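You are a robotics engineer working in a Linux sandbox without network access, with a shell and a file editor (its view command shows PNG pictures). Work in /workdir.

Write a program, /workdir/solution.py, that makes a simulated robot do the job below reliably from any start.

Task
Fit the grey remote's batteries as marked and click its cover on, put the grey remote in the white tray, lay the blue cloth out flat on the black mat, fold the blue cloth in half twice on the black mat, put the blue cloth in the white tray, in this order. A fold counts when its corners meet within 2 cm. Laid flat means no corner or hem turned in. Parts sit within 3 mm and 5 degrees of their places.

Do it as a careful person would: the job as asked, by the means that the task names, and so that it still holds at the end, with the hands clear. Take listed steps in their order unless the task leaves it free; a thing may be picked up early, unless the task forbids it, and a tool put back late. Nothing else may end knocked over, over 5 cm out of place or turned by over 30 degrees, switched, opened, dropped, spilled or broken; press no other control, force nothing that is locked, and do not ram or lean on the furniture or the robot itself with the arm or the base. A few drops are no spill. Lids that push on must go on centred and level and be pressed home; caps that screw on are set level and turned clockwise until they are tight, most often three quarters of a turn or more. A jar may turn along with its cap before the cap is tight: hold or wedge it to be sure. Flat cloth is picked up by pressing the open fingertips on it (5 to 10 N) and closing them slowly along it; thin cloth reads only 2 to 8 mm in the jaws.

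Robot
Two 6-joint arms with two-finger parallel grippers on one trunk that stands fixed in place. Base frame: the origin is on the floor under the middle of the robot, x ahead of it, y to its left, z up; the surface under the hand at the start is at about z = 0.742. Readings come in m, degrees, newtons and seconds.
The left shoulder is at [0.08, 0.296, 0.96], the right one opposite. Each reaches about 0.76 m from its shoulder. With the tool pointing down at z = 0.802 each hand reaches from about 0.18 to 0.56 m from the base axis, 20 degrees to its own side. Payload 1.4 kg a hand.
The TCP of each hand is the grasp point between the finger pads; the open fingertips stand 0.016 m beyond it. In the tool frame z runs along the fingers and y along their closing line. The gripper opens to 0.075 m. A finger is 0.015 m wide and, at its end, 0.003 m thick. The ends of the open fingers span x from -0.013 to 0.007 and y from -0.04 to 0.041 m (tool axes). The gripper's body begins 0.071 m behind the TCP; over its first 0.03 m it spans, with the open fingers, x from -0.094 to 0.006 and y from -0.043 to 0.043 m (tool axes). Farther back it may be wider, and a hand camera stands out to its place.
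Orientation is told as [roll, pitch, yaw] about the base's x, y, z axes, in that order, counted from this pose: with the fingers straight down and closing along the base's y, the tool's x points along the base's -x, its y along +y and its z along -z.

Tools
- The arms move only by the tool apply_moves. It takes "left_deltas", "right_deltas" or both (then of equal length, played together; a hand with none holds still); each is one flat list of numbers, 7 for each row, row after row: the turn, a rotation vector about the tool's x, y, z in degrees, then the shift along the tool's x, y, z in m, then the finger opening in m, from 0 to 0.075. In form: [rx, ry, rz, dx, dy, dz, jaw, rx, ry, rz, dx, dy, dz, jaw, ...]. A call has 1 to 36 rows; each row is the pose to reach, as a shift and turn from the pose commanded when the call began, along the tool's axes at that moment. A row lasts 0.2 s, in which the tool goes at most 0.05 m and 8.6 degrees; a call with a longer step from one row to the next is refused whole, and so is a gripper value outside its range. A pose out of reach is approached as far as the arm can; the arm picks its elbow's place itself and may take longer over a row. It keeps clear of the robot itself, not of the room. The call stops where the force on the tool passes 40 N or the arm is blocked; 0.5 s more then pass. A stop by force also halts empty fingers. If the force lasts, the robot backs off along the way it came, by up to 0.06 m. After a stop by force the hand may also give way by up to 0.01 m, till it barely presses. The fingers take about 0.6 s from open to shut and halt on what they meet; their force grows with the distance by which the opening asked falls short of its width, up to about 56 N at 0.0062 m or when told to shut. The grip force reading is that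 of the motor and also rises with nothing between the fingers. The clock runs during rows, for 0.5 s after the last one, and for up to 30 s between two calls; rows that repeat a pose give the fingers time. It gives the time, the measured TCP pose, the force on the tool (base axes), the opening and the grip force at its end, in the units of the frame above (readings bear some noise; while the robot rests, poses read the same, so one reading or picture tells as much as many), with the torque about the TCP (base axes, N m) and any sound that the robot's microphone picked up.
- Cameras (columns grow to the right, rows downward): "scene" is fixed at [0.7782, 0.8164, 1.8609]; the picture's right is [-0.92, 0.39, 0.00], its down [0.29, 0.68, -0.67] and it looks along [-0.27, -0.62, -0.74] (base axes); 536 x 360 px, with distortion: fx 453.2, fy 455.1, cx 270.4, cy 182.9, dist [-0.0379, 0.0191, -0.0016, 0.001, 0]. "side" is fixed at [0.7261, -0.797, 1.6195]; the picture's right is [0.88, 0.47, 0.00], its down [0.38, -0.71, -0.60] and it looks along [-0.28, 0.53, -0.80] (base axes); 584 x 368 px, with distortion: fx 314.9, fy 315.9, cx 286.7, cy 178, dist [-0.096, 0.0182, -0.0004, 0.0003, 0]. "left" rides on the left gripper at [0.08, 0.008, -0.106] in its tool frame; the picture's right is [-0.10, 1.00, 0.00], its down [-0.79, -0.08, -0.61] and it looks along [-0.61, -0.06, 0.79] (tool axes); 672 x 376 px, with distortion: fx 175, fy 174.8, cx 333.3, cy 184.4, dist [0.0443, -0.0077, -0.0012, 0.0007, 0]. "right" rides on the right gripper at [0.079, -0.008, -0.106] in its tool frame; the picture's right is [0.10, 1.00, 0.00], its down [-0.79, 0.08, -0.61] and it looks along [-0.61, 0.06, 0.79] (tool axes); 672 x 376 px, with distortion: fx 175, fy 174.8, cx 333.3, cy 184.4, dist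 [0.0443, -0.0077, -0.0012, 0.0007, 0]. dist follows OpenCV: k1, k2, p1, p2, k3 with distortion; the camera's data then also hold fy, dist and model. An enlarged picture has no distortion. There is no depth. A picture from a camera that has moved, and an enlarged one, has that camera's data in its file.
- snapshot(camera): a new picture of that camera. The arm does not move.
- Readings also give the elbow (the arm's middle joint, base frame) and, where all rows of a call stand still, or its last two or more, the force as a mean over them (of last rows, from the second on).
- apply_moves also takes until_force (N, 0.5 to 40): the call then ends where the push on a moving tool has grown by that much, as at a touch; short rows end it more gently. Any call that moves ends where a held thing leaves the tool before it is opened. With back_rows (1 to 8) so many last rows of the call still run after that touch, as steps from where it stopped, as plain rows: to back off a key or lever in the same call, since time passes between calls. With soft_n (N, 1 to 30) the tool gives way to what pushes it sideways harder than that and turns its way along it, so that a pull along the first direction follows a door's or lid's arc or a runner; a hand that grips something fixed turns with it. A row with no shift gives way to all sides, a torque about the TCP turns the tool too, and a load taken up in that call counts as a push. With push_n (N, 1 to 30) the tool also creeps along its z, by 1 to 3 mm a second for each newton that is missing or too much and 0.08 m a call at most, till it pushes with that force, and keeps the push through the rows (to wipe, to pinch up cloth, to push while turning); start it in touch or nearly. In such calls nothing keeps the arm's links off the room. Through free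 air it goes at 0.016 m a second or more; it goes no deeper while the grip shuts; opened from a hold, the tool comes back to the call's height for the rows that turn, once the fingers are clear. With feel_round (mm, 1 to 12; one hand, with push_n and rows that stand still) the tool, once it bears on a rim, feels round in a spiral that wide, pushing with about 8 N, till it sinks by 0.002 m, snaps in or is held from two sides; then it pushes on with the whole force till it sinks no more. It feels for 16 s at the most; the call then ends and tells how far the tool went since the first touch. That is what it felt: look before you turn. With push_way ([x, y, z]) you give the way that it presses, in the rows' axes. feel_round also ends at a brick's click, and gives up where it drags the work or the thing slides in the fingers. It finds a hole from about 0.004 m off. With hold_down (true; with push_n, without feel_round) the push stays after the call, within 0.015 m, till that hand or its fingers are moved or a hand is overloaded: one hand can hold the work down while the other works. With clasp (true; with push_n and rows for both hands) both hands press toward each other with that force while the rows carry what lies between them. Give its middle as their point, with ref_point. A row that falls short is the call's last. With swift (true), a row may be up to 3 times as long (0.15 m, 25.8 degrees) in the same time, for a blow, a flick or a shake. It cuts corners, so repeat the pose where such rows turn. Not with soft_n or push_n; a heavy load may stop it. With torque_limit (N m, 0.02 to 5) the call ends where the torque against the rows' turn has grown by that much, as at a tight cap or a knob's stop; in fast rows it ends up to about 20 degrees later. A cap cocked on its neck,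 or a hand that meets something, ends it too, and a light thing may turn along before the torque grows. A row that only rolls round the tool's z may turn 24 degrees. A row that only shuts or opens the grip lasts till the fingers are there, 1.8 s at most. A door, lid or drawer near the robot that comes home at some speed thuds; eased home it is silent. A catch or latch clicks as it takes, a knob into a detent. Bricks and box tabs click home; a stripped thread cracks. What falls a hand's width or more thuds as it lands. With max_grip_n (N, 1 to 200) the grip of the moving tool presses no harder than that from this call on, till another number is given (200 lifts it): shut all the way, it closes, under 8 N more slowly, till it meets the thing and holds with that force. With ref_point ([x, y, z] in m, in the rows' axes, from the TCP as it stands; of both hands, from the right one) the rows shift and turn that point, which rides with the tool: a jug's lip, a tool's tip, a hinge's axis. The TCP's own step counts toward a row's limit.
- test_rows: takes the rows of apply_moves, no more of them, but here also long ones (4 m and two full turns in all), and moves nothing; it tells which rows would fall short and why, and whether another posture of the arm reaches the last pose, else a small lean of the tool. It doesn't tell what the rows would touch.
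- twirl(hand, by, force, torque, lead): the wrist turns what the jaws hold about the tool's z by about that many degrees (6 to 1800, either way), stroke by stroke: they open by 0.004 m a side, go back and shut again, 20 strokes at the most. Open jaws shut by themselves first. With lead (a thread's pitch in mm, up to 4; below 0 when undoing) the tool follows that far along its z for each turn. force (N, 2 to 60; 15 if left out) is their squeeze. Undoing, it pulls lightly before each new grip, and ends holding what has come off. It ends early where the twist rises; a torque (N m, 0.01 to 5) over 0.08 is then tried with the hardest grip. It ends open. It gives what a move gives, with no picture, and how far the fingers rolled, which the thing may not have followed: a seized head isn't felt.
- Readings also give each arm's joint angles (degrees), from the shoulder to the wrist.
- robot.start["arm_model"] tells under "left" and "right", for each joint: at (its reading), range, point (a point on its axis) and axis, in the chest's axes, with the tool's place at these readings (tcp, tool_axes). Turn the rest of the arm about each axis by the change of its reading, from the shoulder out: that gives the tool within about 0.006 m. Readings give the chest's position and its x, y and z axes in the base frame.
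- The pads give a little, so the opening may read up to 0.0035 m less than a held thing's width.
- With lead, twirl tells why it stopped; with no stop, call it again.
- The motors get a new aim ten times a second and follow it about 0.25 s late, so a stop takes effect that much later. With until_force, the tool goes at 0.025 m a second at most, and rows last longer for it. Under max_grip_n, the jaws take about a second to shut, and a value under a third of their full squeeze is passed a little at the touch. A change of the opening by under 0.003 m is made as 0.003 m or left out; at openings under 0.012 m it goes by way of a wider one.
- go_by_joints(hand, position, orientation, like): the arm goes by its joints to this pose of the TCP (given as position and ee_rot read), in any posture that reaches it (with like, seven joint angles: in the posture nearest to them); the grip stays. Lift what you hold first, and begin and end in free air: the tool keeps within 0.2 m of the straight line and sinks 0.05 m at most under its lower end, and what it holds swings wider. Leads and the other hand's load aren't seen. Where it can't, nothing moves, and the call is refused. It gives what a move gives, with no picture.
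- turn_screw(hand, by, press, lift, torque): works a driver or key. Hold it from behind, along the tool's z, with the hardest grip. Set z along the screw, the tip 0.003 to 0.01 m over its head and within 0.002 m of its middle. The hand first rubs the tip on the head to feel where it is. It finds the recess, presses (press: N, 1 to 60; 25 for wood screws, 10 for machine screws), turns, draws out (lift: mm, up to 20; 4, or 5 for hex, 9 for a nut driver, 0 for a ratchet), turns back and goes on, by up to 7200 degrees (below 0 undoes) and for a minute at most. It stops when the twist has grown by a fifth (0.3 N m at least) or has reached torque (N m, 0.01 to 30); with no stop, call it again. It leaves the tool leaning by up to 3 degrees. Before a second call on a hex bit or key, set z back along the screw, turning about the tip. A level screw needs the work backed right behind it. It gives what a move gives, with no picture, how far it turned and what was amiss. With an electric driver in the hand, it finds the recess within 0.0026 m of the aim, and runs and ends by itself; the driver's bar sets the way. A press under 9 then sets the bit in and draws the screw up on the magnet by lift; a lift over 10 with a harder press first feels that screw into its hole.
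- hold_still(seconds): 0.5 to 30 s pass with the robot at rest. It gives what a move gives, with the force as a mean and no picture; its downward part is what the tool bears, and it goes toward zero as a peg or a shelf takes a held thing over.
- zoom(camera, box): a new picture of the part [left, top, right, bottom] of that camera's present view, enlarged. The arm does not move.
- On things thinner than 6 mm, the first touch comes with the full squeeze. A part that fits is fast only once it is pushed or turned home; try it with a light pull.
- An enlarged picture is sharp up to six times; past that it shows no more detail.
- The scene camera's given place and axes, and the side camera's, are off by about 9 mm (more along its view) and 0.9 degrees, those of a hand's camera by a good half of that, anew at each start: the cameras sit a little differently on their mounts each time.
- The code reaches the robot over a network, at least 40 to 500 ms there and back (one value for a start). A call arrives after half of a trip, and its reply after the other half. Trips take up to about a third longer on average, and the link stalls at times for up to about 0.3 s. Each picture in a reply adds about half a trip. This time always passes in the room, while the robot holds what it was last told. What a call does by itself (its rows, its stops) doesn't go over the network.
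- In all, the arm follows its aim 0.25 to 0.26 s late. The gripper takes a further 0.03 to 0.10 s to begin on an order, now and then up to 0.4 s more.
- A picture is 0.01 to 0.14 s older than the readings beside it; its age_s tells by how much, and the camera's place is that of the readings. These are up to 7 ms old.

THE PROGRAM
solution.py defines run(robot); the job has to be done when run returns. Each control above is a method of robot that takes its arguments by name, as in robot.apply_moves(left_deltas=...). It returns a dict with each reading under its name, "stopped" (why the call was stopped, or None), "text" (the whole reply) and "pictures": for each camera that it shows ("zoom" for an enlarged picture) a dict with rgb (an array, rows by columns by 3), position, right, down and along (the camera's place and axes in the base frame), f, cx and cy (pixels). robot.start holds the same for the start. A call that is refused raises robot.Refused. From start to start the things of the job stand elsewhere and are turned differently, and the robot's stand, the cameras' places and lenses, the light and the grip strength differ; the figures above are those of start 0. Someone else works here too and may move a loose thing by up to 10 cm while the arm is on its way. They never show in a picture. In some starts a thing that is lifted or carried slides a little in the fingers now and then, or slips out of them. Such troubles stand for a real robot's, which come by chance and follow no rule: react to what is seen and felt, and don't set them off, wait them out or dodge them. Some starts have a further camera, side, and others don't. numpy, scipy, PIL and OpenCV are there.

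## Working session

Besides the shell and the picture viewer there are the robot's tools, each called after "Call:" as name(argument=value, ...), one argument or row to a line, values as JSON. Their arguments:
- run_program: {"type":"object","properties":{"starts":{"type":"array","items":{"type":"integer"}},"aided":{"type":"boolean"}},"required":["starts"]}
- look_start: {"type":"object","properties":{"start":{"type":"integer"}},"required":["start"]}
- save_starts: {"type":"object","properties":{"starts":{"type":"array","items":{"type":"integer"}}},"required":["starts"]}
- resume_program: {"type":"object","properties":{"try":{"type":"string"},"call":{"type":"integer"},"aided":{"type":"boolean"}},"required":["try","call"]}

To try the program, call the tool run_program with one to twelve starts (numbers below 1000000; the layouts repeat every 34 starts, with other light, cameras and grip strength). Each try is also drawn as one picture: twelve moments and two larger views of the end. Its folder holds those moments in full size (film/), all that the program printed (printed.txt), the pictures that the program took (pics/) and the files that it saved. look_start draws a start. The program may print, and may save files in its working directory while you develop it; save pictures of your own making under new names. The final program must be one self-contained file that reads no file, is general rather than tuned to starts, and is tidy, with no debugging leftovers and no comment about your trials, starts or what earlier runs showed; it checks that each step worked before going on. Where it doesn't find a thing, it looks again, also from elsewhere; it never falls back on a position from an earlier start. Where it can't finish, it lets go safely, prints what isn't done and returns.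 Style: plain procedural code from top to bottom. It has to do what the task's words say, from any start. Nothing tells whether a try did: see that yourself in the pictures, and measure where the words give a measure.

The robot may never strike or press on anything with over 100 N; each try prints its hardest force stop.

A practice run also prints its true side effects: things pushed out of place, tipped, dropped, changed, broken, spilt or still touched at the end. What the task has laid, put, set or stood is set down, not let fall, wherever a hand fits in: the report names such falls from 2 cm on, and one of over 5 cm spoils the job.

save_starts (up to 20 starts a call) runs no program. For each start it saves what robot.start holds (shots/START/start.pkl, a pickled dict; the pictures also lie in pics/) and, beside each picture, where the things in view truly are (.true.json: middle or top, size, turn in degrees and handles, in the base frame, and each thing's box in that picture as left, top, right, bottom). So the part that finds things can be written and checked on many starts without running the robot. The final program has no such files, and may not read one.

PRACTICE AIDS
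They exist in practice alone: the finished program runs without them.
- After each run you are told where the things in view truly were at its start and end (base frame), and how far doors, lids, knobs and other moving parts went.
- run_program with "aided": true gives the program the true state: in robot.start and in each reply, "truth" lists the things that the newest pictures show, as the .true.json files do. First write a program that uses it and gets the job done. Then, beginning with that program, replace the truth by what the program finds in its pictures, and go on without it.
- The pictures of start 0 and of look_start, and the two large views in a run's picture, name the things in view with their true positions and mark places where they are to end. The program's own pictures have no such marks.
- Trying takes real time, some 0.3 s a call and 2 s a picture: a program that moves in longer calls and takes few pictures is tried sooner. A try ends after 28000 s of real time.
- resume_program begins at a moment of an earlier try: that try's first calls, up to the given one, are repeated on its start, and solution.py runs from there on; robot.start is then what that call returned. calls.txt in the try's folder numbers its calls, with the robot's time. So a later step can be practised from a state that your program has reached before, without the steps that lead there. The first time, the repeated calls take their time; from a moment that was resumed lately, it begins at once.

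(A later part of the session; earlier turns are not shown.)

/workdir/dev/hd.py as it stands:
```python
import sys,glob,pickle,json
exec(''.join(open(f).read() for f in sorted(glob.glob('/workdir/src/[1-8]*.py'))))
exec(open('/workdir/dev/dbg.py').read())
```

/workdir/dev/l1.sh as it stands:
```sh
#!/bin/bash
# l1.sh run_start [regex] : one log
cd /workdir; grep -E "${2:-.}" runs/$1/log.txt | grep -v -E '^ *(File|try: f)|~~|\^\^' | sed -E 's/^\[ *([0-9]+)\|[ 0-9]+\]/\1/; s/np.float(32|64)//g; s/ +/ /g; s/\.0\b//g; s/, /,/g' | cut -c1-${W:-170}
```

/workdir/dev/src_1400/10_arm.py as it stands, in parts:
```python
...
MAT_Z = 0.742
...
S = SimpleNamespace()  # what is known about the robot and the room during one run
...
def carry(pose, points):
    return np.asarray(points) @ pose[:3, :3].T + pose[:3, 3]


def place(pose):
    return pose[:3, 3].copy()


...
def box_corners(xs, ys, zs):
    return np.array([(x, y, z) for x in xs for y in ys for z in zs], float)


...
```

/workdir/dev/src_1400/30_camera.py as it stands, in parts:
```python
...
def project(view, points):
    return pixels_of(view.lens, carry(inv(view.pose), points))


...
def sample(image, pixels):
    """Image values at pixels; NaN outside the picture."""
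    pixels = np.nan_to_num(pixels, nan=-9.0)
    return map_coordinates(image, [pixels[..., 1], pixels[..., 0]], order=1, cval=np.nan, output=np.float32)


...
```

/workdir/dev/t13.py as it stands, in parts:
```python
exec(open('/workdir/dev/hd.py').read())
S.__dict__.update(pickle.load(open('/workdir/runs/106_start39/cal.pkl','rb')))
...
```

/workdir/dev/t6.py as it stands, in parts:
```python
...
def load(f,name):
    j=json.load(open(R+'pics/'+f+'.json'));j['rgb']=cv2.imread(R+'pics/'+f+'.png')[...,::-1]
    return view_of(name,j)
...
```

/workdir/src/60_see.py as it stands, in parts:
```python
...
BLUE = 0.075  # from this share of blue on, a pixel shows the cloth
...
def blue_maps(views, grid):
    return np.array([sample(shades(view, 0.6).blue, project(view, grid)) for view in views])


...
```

View /workdir/view/a.png

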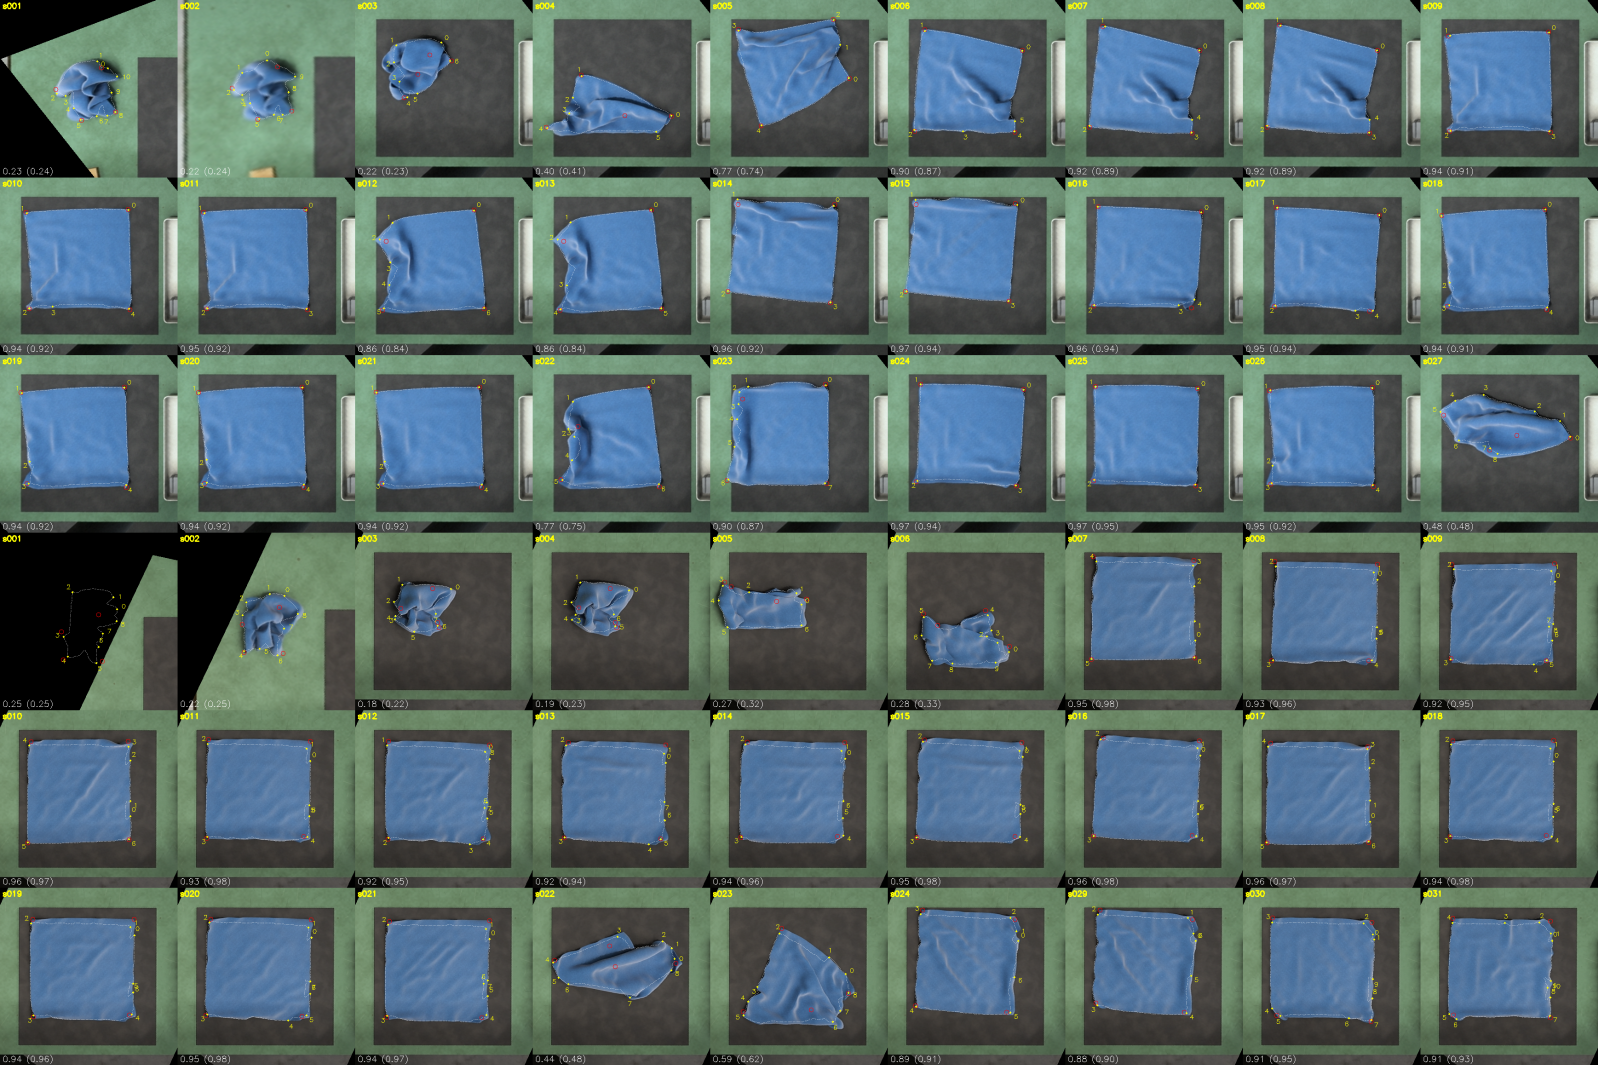

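```bash
cd /workdir; cat > dev/t15.py <<'E'
exec(open('/workdir/dev/hd.py').read())
rows=[]
for a in sys.argv[1:]:
    r,n=a.split('/')
    S.__dict__.update(pickle.load(open('/workdir/runs/%s/stowed.pkl'%r,'rb')))
    cloth,tcs,t,mat,views=pickle.load(open('/workdir/runs/%s/s%03d.sv'%(r,int(n)),'rb'))
    m=place(mat);c=.0012;st=np.arange(.23,-.23,-c);g=np.stack(np.broadcast_arrays(m[0]+st[:,None],m[1]+st[None],MAT_Z+.002),-1)
    px=lambda p:(int(round((m[1]+.23-p[1])/c)),int(round((m[0]+.23-p[0])/c)))
    ims=[]
    for v,b in zip(views,blue_maps(views,g)):
        im=np.nan_to_num(np.stack([sample(v.rgb[...,k].astype(np.float32),project(v,g)) for k in(2,1,0)],-1)).astype(np.uint8)
        im[np.isnan(b)]//=2
        e=(np.nan_to_num(b)>BLUE).astype(np.uint8);im[cv2.morphologyEx(e,cv2.MORPH_GRADIENT,np.ones((2,2)))>0]=(0,255,255)
        for p in tcs: cv2.circle(im,px(p),4,(0,0,255),1)
        for p in carry(mat,box_corners((-.21,.21),(-.21,.21),[0])): cv2.circle(im,px(p),3,(255,0,255),1)
        cv2.putText(im,v.name,(3,14),0,.5,(255,255,255),1);ims.append(im)
    rows.append(np.hstack(ims+[ims[0]*0]*(4-len(ims))))
cv2.imwrite('/workdir/view/a.png',np.vstack(rows))
E
OMP_NUM_THREADS=1 python3 dev/t15.py 106_start55/7 106_start53/10 106_start54/9; sed -n '/^def shades(/,/^def find_edges/p' src/30_camera.py
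```

```text
def shades(view, blur=0.8):
    """Brightness and colour shares of a picture, NaN where the robot hides the room."""
    rgb = cv2.GaussianBlur(view.rgb.astype(np.float32), (0, 0), blur) / S.tint[view.name] + 2
    rgb[hidden_by_robot(view)] = np.nan
    red, green, blue = np.moveaxis(rgb / rgb.sum(2, keepdims=True), 2, 0)
    greenness = green - (red + blue) / 2
    return SimpleNamespace(light=rgb.mean(2), green=greenness, blue=blue - red - 0.35 * greenness, red=red - green,
                           pale=rgb.min(2) / np.nanpercentile(rgb[::4, ::4, 1], 80))


def outline(size_x, size_y, count, margin=0.03):
    """Points along the edges of a centred rectangle, and the outward direction at each."""
    along = np.linspace(margin - 0.5, 0.5 - margin, count)
    points, outward = [], []
    for direction in (X, Y, -X, -Y):
        points.append((direction / 2 + np.outer(along, np.cross(Z, direction))) * [size_x, size_y, 0])
        outward.append(np.tile(direction, (count, 1)))
    return np.vstack(points), np.vstack(outward)


def find_edges(image, middle, normal, reach, or_falls=False):
```

View /workdir/view/a.png

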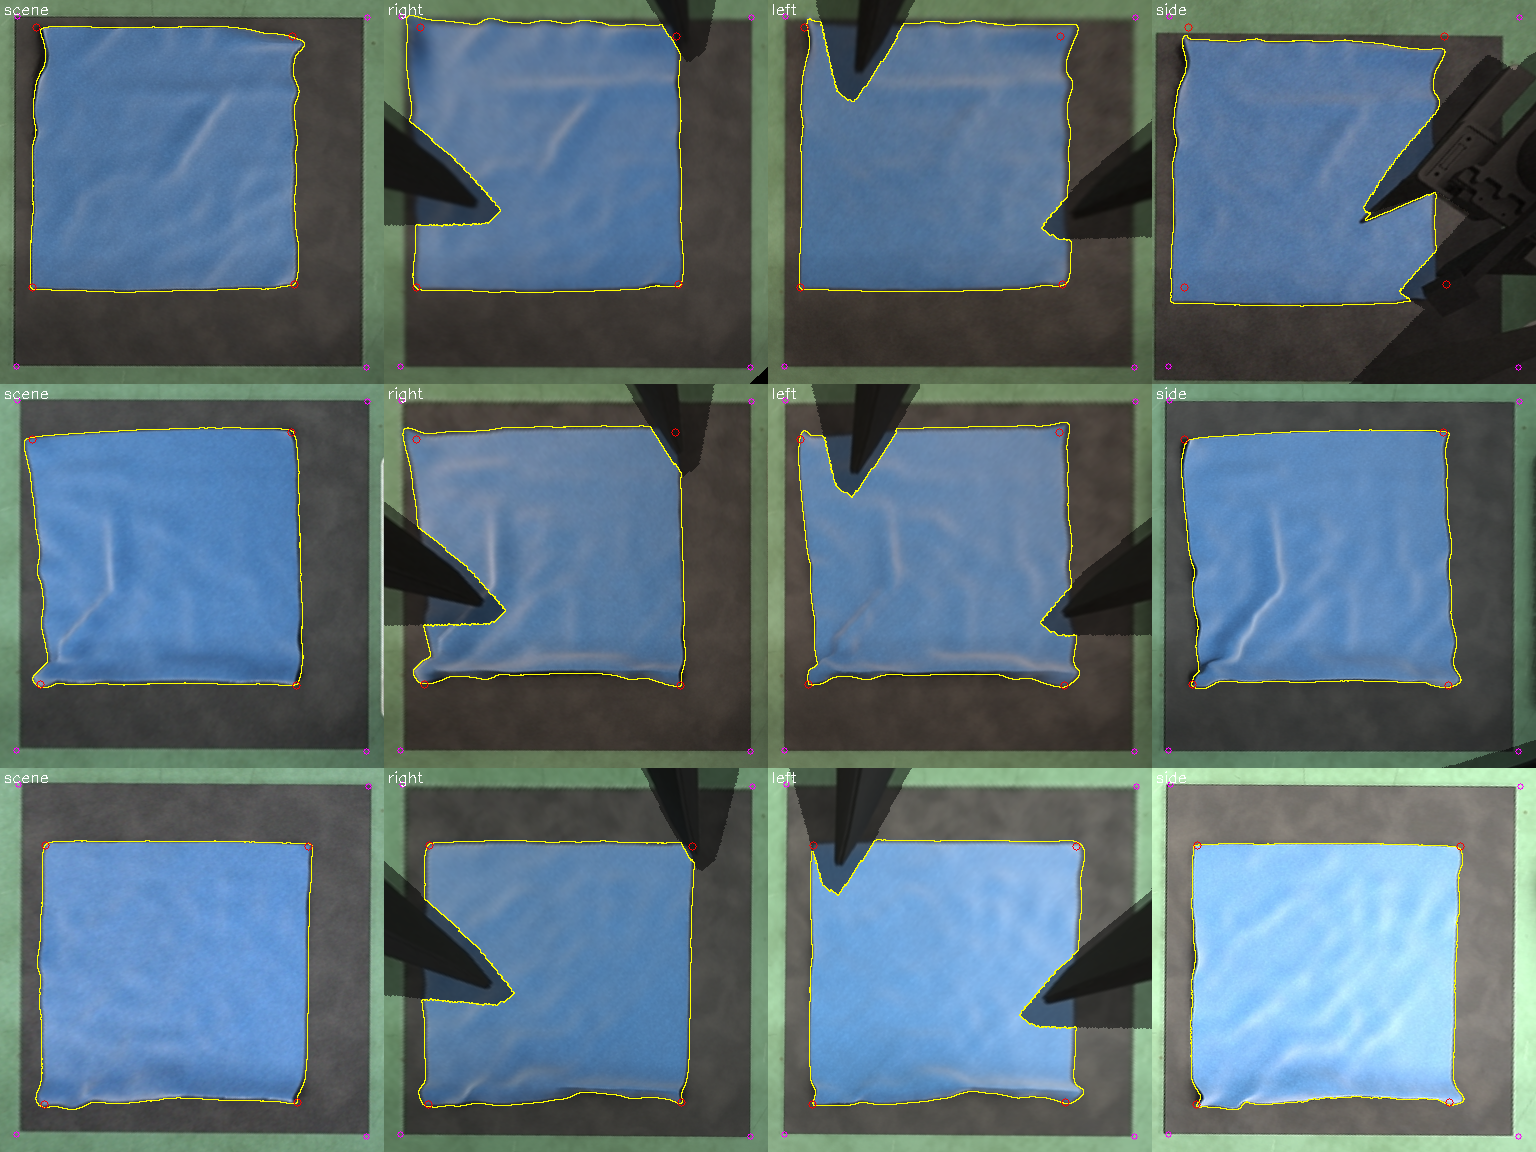

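```bash
cd /workdir; sed -n '/^def find_edges/,$p' src/30_camera.py | sed -n '1,175p'; for s in 45 50 51 54 56 57; do dev/l1.sh 106_start$s ' top (\[|None)' | sed "s/^/$s /; s/\.//g"; done
```

```text
def find_edges(image, middle, normal, reach, or_falls=False):
    """Where the image rises most steeply along each normal, within `reach` pixels, and by how much."""
    offsets = np.arange(-reach - 2, reach + 2.1, 0.5)
    profile = sample(image, middle[:, None] + offsets[:, None] * normal[:, None])
    slope = np.nan_to_num(profile[:, 4:] - profile[:, :-4])
    slope = np.abs(slope) if or_falls else slope
    best = slope.argmax(1)
    near = np.abs(np.arange(slope.shape[1]) - best[:, None]) < 5
    weight = np.clip(slope - 0.6 * slope.max(1, keepdims=True), 0, None) * near
    offset = (weight * offsets[2:-2]).sum(1) / (weight.sum(1) + 1e-9)
    usable = (best > 0) & (best < slope.shape[1] - 1) & np.isfinite(profile).all(1)
    return middle + offset[:, None] * normal, np.where(usable, slope.max(1), 0)


def edge_misses(view, pose, points, found, normal):
    return np.nan_to_num(((project(view, carry(pose, points)) - found) * normal).sum(1))


# ---------------------------------------------------------------- calibration on the mat

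ERROR_MEAN = np.r_[0, 0, 0.2, -1, 0, 0, -4, 0, -0.5, 0, -0.85, 0, np.zeros(6)]
ERROR_SPREAD = np.r_[0.4, 0.4, 0.4, 2.2, 2.2, 2.2, 20, 20, 4, 0.3, 0.4, 1, 4, 4, 4, 0.3, 0.3, 0.3]
MAT_EDGE, MAT_OUT = outline(MAT_SIZE, MAT_SIZE, 60)
MAT_EDGE[:, 2] = TABLE_Z - MAT_Z  # the outline that shows is the mat's foot


def mat_contrast(view, green, pose, band=0.014):
    """How well a mat at `pose` shows as a colourless square within the green top."""
    outer = sample(green, project(view, carry(pose, MAT_EDGE + band * MAT_OUT)))
    inner = sample(green, project(view, carry(pose, MAT_EDGE - band * MAT_OUT)))
    return np.nansum(np.clip(outer, 0, 0.07) - np.clip(inner, 0, 0.07))


def mat_edges(view, seen, pose, reach):
    image = seen.green if reach > 4 else np.log(seen.light)
    middle = project(view, carry(pose, MAT_EDGE))
    along = unit(project(view, carry(pose, MAT_EDGE + 0.001 * np.cross(Z, MAT_OUT))) - middle)
    normal = along[:, ::-1] * [-1, 1]
    found, strength = find_edges(image, middle, normal, reach)
    good = (strength > 0) & (sample(seen.green, found + 3 * normal) > 0.045) & (np.abs(sample(seen.green, found - 3 * normal)) < 0.035)
    return MAT_EDGE[good], found[good], normal[good]


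def learn_tint(view):
    """The mat is grey, so its colour in a picture is the camera's colour cast."""
    pixels = project(view, carry(S.mat, MAT_EDGE * 0.9))
    colour = np.array([np.nanmedian(sample(view.rgb[..., k], pixels)) for k in range(3)], np.float32)
    S.tint[view.name] = colour / colour.mean()


def pose_from_mat(view, reaches=(10, 5, 2.5, 2.5)):
    """The camera pose at which the mat's edges fit the picture, and how firmly they fix it; None if they don't."""
    seen, step = shades(view), np.zeros(6)
    trial = SimpleNamespace(lens=view.lens, pose=view.pose)

    def misses(step):
        trial.pose = view.pose @ nudge(step)
        return np.r_[edge_misses(trial, S.mat, *edges), step / [50, 50, 50, 10, 10, 10]]

    for reach in reaches:
        trial.pose = view.pose @ nudge(step)
        edges = mat_edges(trial, seen, S.mat, reach)
        if len(edges[0]) < 50:
            return None
        fit = least_squares(misses, step, loss="cauchy", f_scale=reach / 8)
        step = fit.x
    if np.median(np.abs(fit.fun)) > 0.3:
        return None
    spread = np.linalg.inv(fit.jac.T @ fit.jac) * 0.3 ** 2 + np.diag([0.3, 0.3, 0.3, 0.06, 0.06, 0.06]) ** 2
    return view.pose @ nudge(step), np.linalg.cholesky(np.linalg.inv(spread)).T


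def find_mat(views):
    """Search the table for the mat in the fixed cameras' pictures, then correct their poses by it."""
    cell = 0.005
    xs, ys = np.arange(0, 1.0, cell), np.arange(-0.7, 0.7, cell)
    grid = np.stack([*np.meshgrid(xs, ys), np.full((len(ys), len(xs)), MAT_Z)], -1)
    green = sum(np.nan_to_num(np.clip(sample(shades(view).green, project(view, grid)), 0, 0.07) - 0.035) for view in views)
    best = (-np.inf, None)
    for yaw in range(-45, 45, 3):
        kernel = np.zeros((131, 131), np.float32)
        for size, value in ((MAT_SIZE + 0.05, 1), (MAT_SIZE, -1), (MAT_SIZE - 0.05, -0.15)):
            corners = cv2.boxPoints(((65, 65), (size / cell, size / cell), yaw))
            cv2.fillConvexPoly(kernel, np.round(corners).astype(np.int32), value)
        _, score, _, (i, j) = cv2.minMaxLoc(cv2.filter2D(green, -1, kernel, borderType=cv2.BORDER_CONSTANT))
        if score > best[0]:
            best = (score, shift(xs[i], ys[j], MAT_Z) @ turn(2, yaw))
    S.mat = best[1]
    for reach in (10, 5):
        edges = [(view, mat_edges(view, shades(view), S.mat, reach)) for view in views]
        fit = least_squares(lambda v: np.concatenate([v / 99] + [edge_misses(view, S.mat @ nudge([*v[:2], 0, 0, 0, v[2]]), *found)
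                                                               for view, found in edges]), np.zeros(3), loss="soft_l1", f_scale=3)
        S.mat = S.mat @ nudge([*fit.x[:2], 0, 0, 0, fit.x[2]])
    fits = {view.name: pose_from_mat(view) for view in views}
    for view in views:
        learn_tint(view)
    S.fixed.update({name: fit[0] for name, fit in fits.items() if fit})
    return any(fits.values())


def park(hand, jaw=None):
    travel(hand, tool([0.27, 0.42 * SIDE[hand], 1.0], 10 * SIDE[hand], 10), jaw)


def calibration_poses(hand):
    """Poses of very unlike attitudes, each placed so that the hand's camera sees much of the mat."""
    side, edge = SIDE[hand], carry(S.mat, MAT_EDGE[::4])
    towards = heading(place(S.mat) - SHOULDER[hand])
    spots = box_corners(np.arange(0.3, 0.56, 0.06), side * np.arange(-0.12, 0.25, 0.06), (0.89, 0.94, 1.0))

    def edges_in_view(pose):
        trial = SimpleNamespace(lens=S.lens[hand], pose=pose @ mount(hand))
        pixels = project(trial, edge) / trial.lens.size
        inside = (np.abs(pixels - 0.5) < 0.47).all(1) & ((pixels[:, 1] < 0.42) | (np.abs(pixels[:, 0] - 0.5) > 0.24))
        return np.sqrt(inside.reshape(4, -1).sum(1)).sum()

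    for twisted, lean, sideways in ((0, 10, 0), (-45, 20, 15), (-90, -15, -15), (-40, -25, 0),
                                    (0, -20, -25), (45, -15, 20), (90, 0, -10), (20, 25, 0)):
        attitude = turn(2, towards + side * twisted) @ turn(0, side * sideways) @ tool([0, 0, 0], 0, lean)
        poses = [pose for pose in (shift(spot) @ attitude for spot in spots) if room(hand, pose) > 6]
        if poses:
            yield max(poses, key=edges_in_view)


def calibrate(hand):
    """Fit the arm's joint offsets and its mount and camera errors to several views of the mat."""
    sightings = []

    def misses(errors):
        parts = [(errors - ERROR_MEAN) / ERROR_SPREAD]
        for q, pose, weight in sightings:
            off = inv(pose) @ true_pose(hand, q, errors) @ mount(hand, errors)
            parts.append(weight @ np.r_[place(off) * 1000, twist_of(off)])
        return np.concatenate(parts)

    for pose in calibration_poses(hand):
        travel(hand, pose, pause=3)
        view = look(hand)
        if not sightings:
            green, q, start = shades(view, 2).green, S.link[hand], view.pose
            guesses = [true_pose(hand, q + np.r_[0, 0, 0, offset]) @ mount(hand) for offset in box_corners(*[range(-6, 7, 2)] * 3)]
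            view.pose = max(guesses, key=lambda guess: mat_contrast(SimpleNamespace(lens=view.lens, pose=guess), green, S.mat))
        fit = pose_from_mat(view)
        if fit:
            view.pose = fit[0]
            learn_tint(view)
            sightings.append((S.link[hand].copy(), *fit))
            S.errors[hand] = least_squares(misses, S.errors[hand], loss="soft_l1", f_scale=2, x_scale=ERROR_SPREAD, max_nfev=12).x
    DBG('calib', hand, len(sightings), np.round(S.errors[hand], 2), np.round(np.abs(misses(S.errors[hand])[18:]).reshape(-1, 6).max(1), 1))
    if len(sightings) < 3:
        raise Failed(f"the {hand} camera could not be calibrated on the mat")


def get_bearings():
    for hand in HANDS:
        resync(hand)
    follow({hand: swing(hand, tool([0.27, 0.42 * SIDE[hand], 1.0], 10 * SIDE[hand], 10)) for hand in HANDS}, pause=2)
    if not find_mat([look(name) for name in S.fixed]):
        raise Failed("the black mat was not found")
    for hand in ("right", "left"):
        calibrate(hand)
        park(hand)


45 1044 top [-21 13] true [[-1,-4,2],[-23,13,6]]
45 1047 top [-13 -4] true [[-15,-6,13],[1,-7,5]]
45 1078 top [ 2 -1] true [[0,-4,4],[-2,0,10]]
45 1083 top [ 0 -2] true [[-4,-2,14],[1,-7,5]]
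45 1238 top [5 6] true [[4,6,7],[0,-9,9],[-4,-8,8],[4,-8,4]]
50 1460 top [-5 -4] true [[-3,-2,1],[-7,11,3]]
50 1463 top [-8 -1] true [[-10,-2,16],[-3,-4,1]]
50 1492 top [-1 -1] true [[-3,-2,1],[-4,11,3]]
50 1495 top [ 2 -4] true [[1,-6,17],[-2,-3,2]]
50 1586 top [-4 1] true [[-5,-5,9],[-3,-2,1],[-5,1,13],[-10,-1,11]]
50 1602 top [0 2] true [[-5,-5,9],[-3,-2,1],[-2,1,15],[-10,0,12]]
51 1108 top [-19 20] true [[-14,17,1],[-2,-3,1]]
51 1110 top [-15 -5] true [[-17,2,4],[-1,-2,3]]
51 1140 top [-6 3] true [[-9,1,5],[-2,-3,1]]
51 1144 top [-1 1] true [[-5,2,10],[-1,-2,2]]
51 1160 top [-5 1] true [[-8,0,3],[-2,-3,1]]
51 1162 top [-4 2] true [[-6,4,13],[-1,-2,2]]
51 1251 top [ 5 16] true [[15,-23,3],[-4,-3,9],[-2,-1,3],[3,14,18]]
51 1264 top [8 9] true [[14,-24,2],[-4,-4,9],[-2,-1,3],[5,8,20]]
54 1551 top [-20 10] true [[-21,9,13],[-12,0,14]]
54 1553 top [-11 1] true [[0,-2,5],[-16,6,3]]
54 1587 top [ 0 -5] true [[-2,-3,9],[-11,1,15]]
54 1592 top [-1 3] true [[0,-2,6],[-14,6,8]]
54 1594 top [-1 -5] true [[-2,-3,9],[-11,1,15]]
54 1596 top [-3 3] true [[0,-2,6],[-14,6,8]]
54 1696 top [-10 8] true [[4,-8,7],[-11,7,1],[8,-9,3],[1,-10,7]]
54 1715 top [0 0] true [[13,-13,7],[-1,1,1],[8,-9,2],[1,-11,6]]
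56 778 top [-17 16] true [[-1,-2,1],[-17,17,1]]
56 780 top [-14 -0] true [[-17,-3,9],[-4,-2,1]]
56 812 top [-0 -1] true [[-1,-2,1],[0,3,3]]
56 817 top [1 5] true [[-3,4,14],[-4,-2,1]]
56 923 top [0 4] true [[-1,3,8],[1,-6,10],[-7,2,5],[-2,0,1]]
57 1144 top [-5 4] true [[-2,-1,1],[-6,4,2]]
57 1146 top [-14 -3] true [[-16,-4,4],[-7,-5,5]]
57 1178 top [-0 -1] true [[-2,-1,1],[-2,1,3]]
57 1182 top [-3 -4] true [[-6,-6,6],[-7,-6,5]]
57 1196 top [-1 -1] true [[-2,-1,1],[-2,1,3]]
57 1201 top [-3 -5] true [[-6,-7,6],[-7,-6,5]]
57 1294 top [13 -3] true [[9,-4,15],[6,-6,15],[-4,-4,6],[-4,-2,4]]
57 1311 top [9 4] true [[5,1,14],[5,-4,17],[-4,-4,7],[-4,-2,4]]
```

```bash
cd /workdir; ls; wc -l src/*.py dev/*.py
```

```text
__pycache__
dev
pics
runs
shots
solution.py
src
start0
view
   249 src/10_arm.py
   251 src/20_motion.py
   307 src/30_camera.py
   236 src/40_parts.py
   611 src/50_remote.py
   171 src/60_see.py
   289 src/70_hold.py
   202 src/75_spread.py
   166 src/80_cloth.py
    58 src/90_run.py
   229 dev/c0.py
    16 dev/c1.py
    43 dev/cal1.py
    47 dev/cal2.py
    16 dev/cal3.py
     9 dev/calls.py
     7 dev/cl.py
   120 dev/dbg.py
    12 dev/e1.py
     9 dev/e10.py
    10 dev/e11.py
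    16 dev/e12.py
    77 dev/e13.py
   355 dev/e14.py
    11 dev/e15.py
    19 dev/e2.py
    18 dev/e3.py
    29 dev/e4.py
    19 dev/e5.py
    17 dev/e6.py
    28 dev/e7.py
    36 dev/e8.py
    13 dev/e9.py
     4 dev/full.py
     3 dev/fv.py
    17 dev/g.py
     3 dev/hd.py
    18 dev/kin.py
   112 dev/lib0.py
    11 dev/m.py
    18 dev/mont.py
     7 dev/off.py
     1 dev/p.py
    22 dev/reach.py
     6 dev/sub.py
    13 dev/summ.py
    12 dev/sv.py
    19 dev/t.py
    15 dev/t10.py
    12 dev/t11.py
    19 dev/t12.py
    11 dev/t13.py
     5 dev/t14.py
    18 dev/t15.py
    20 dev/t2.py
    10 dev/t3.py
    10 dev/t4.py
    28 dev/t5.py
    19 dev/t6.py
    12 dev/t7.py
    21 dev/t8.py
    10 dev/t9.py
     4 dev/x.py
    32 dev/x1.py
  4208 total
```

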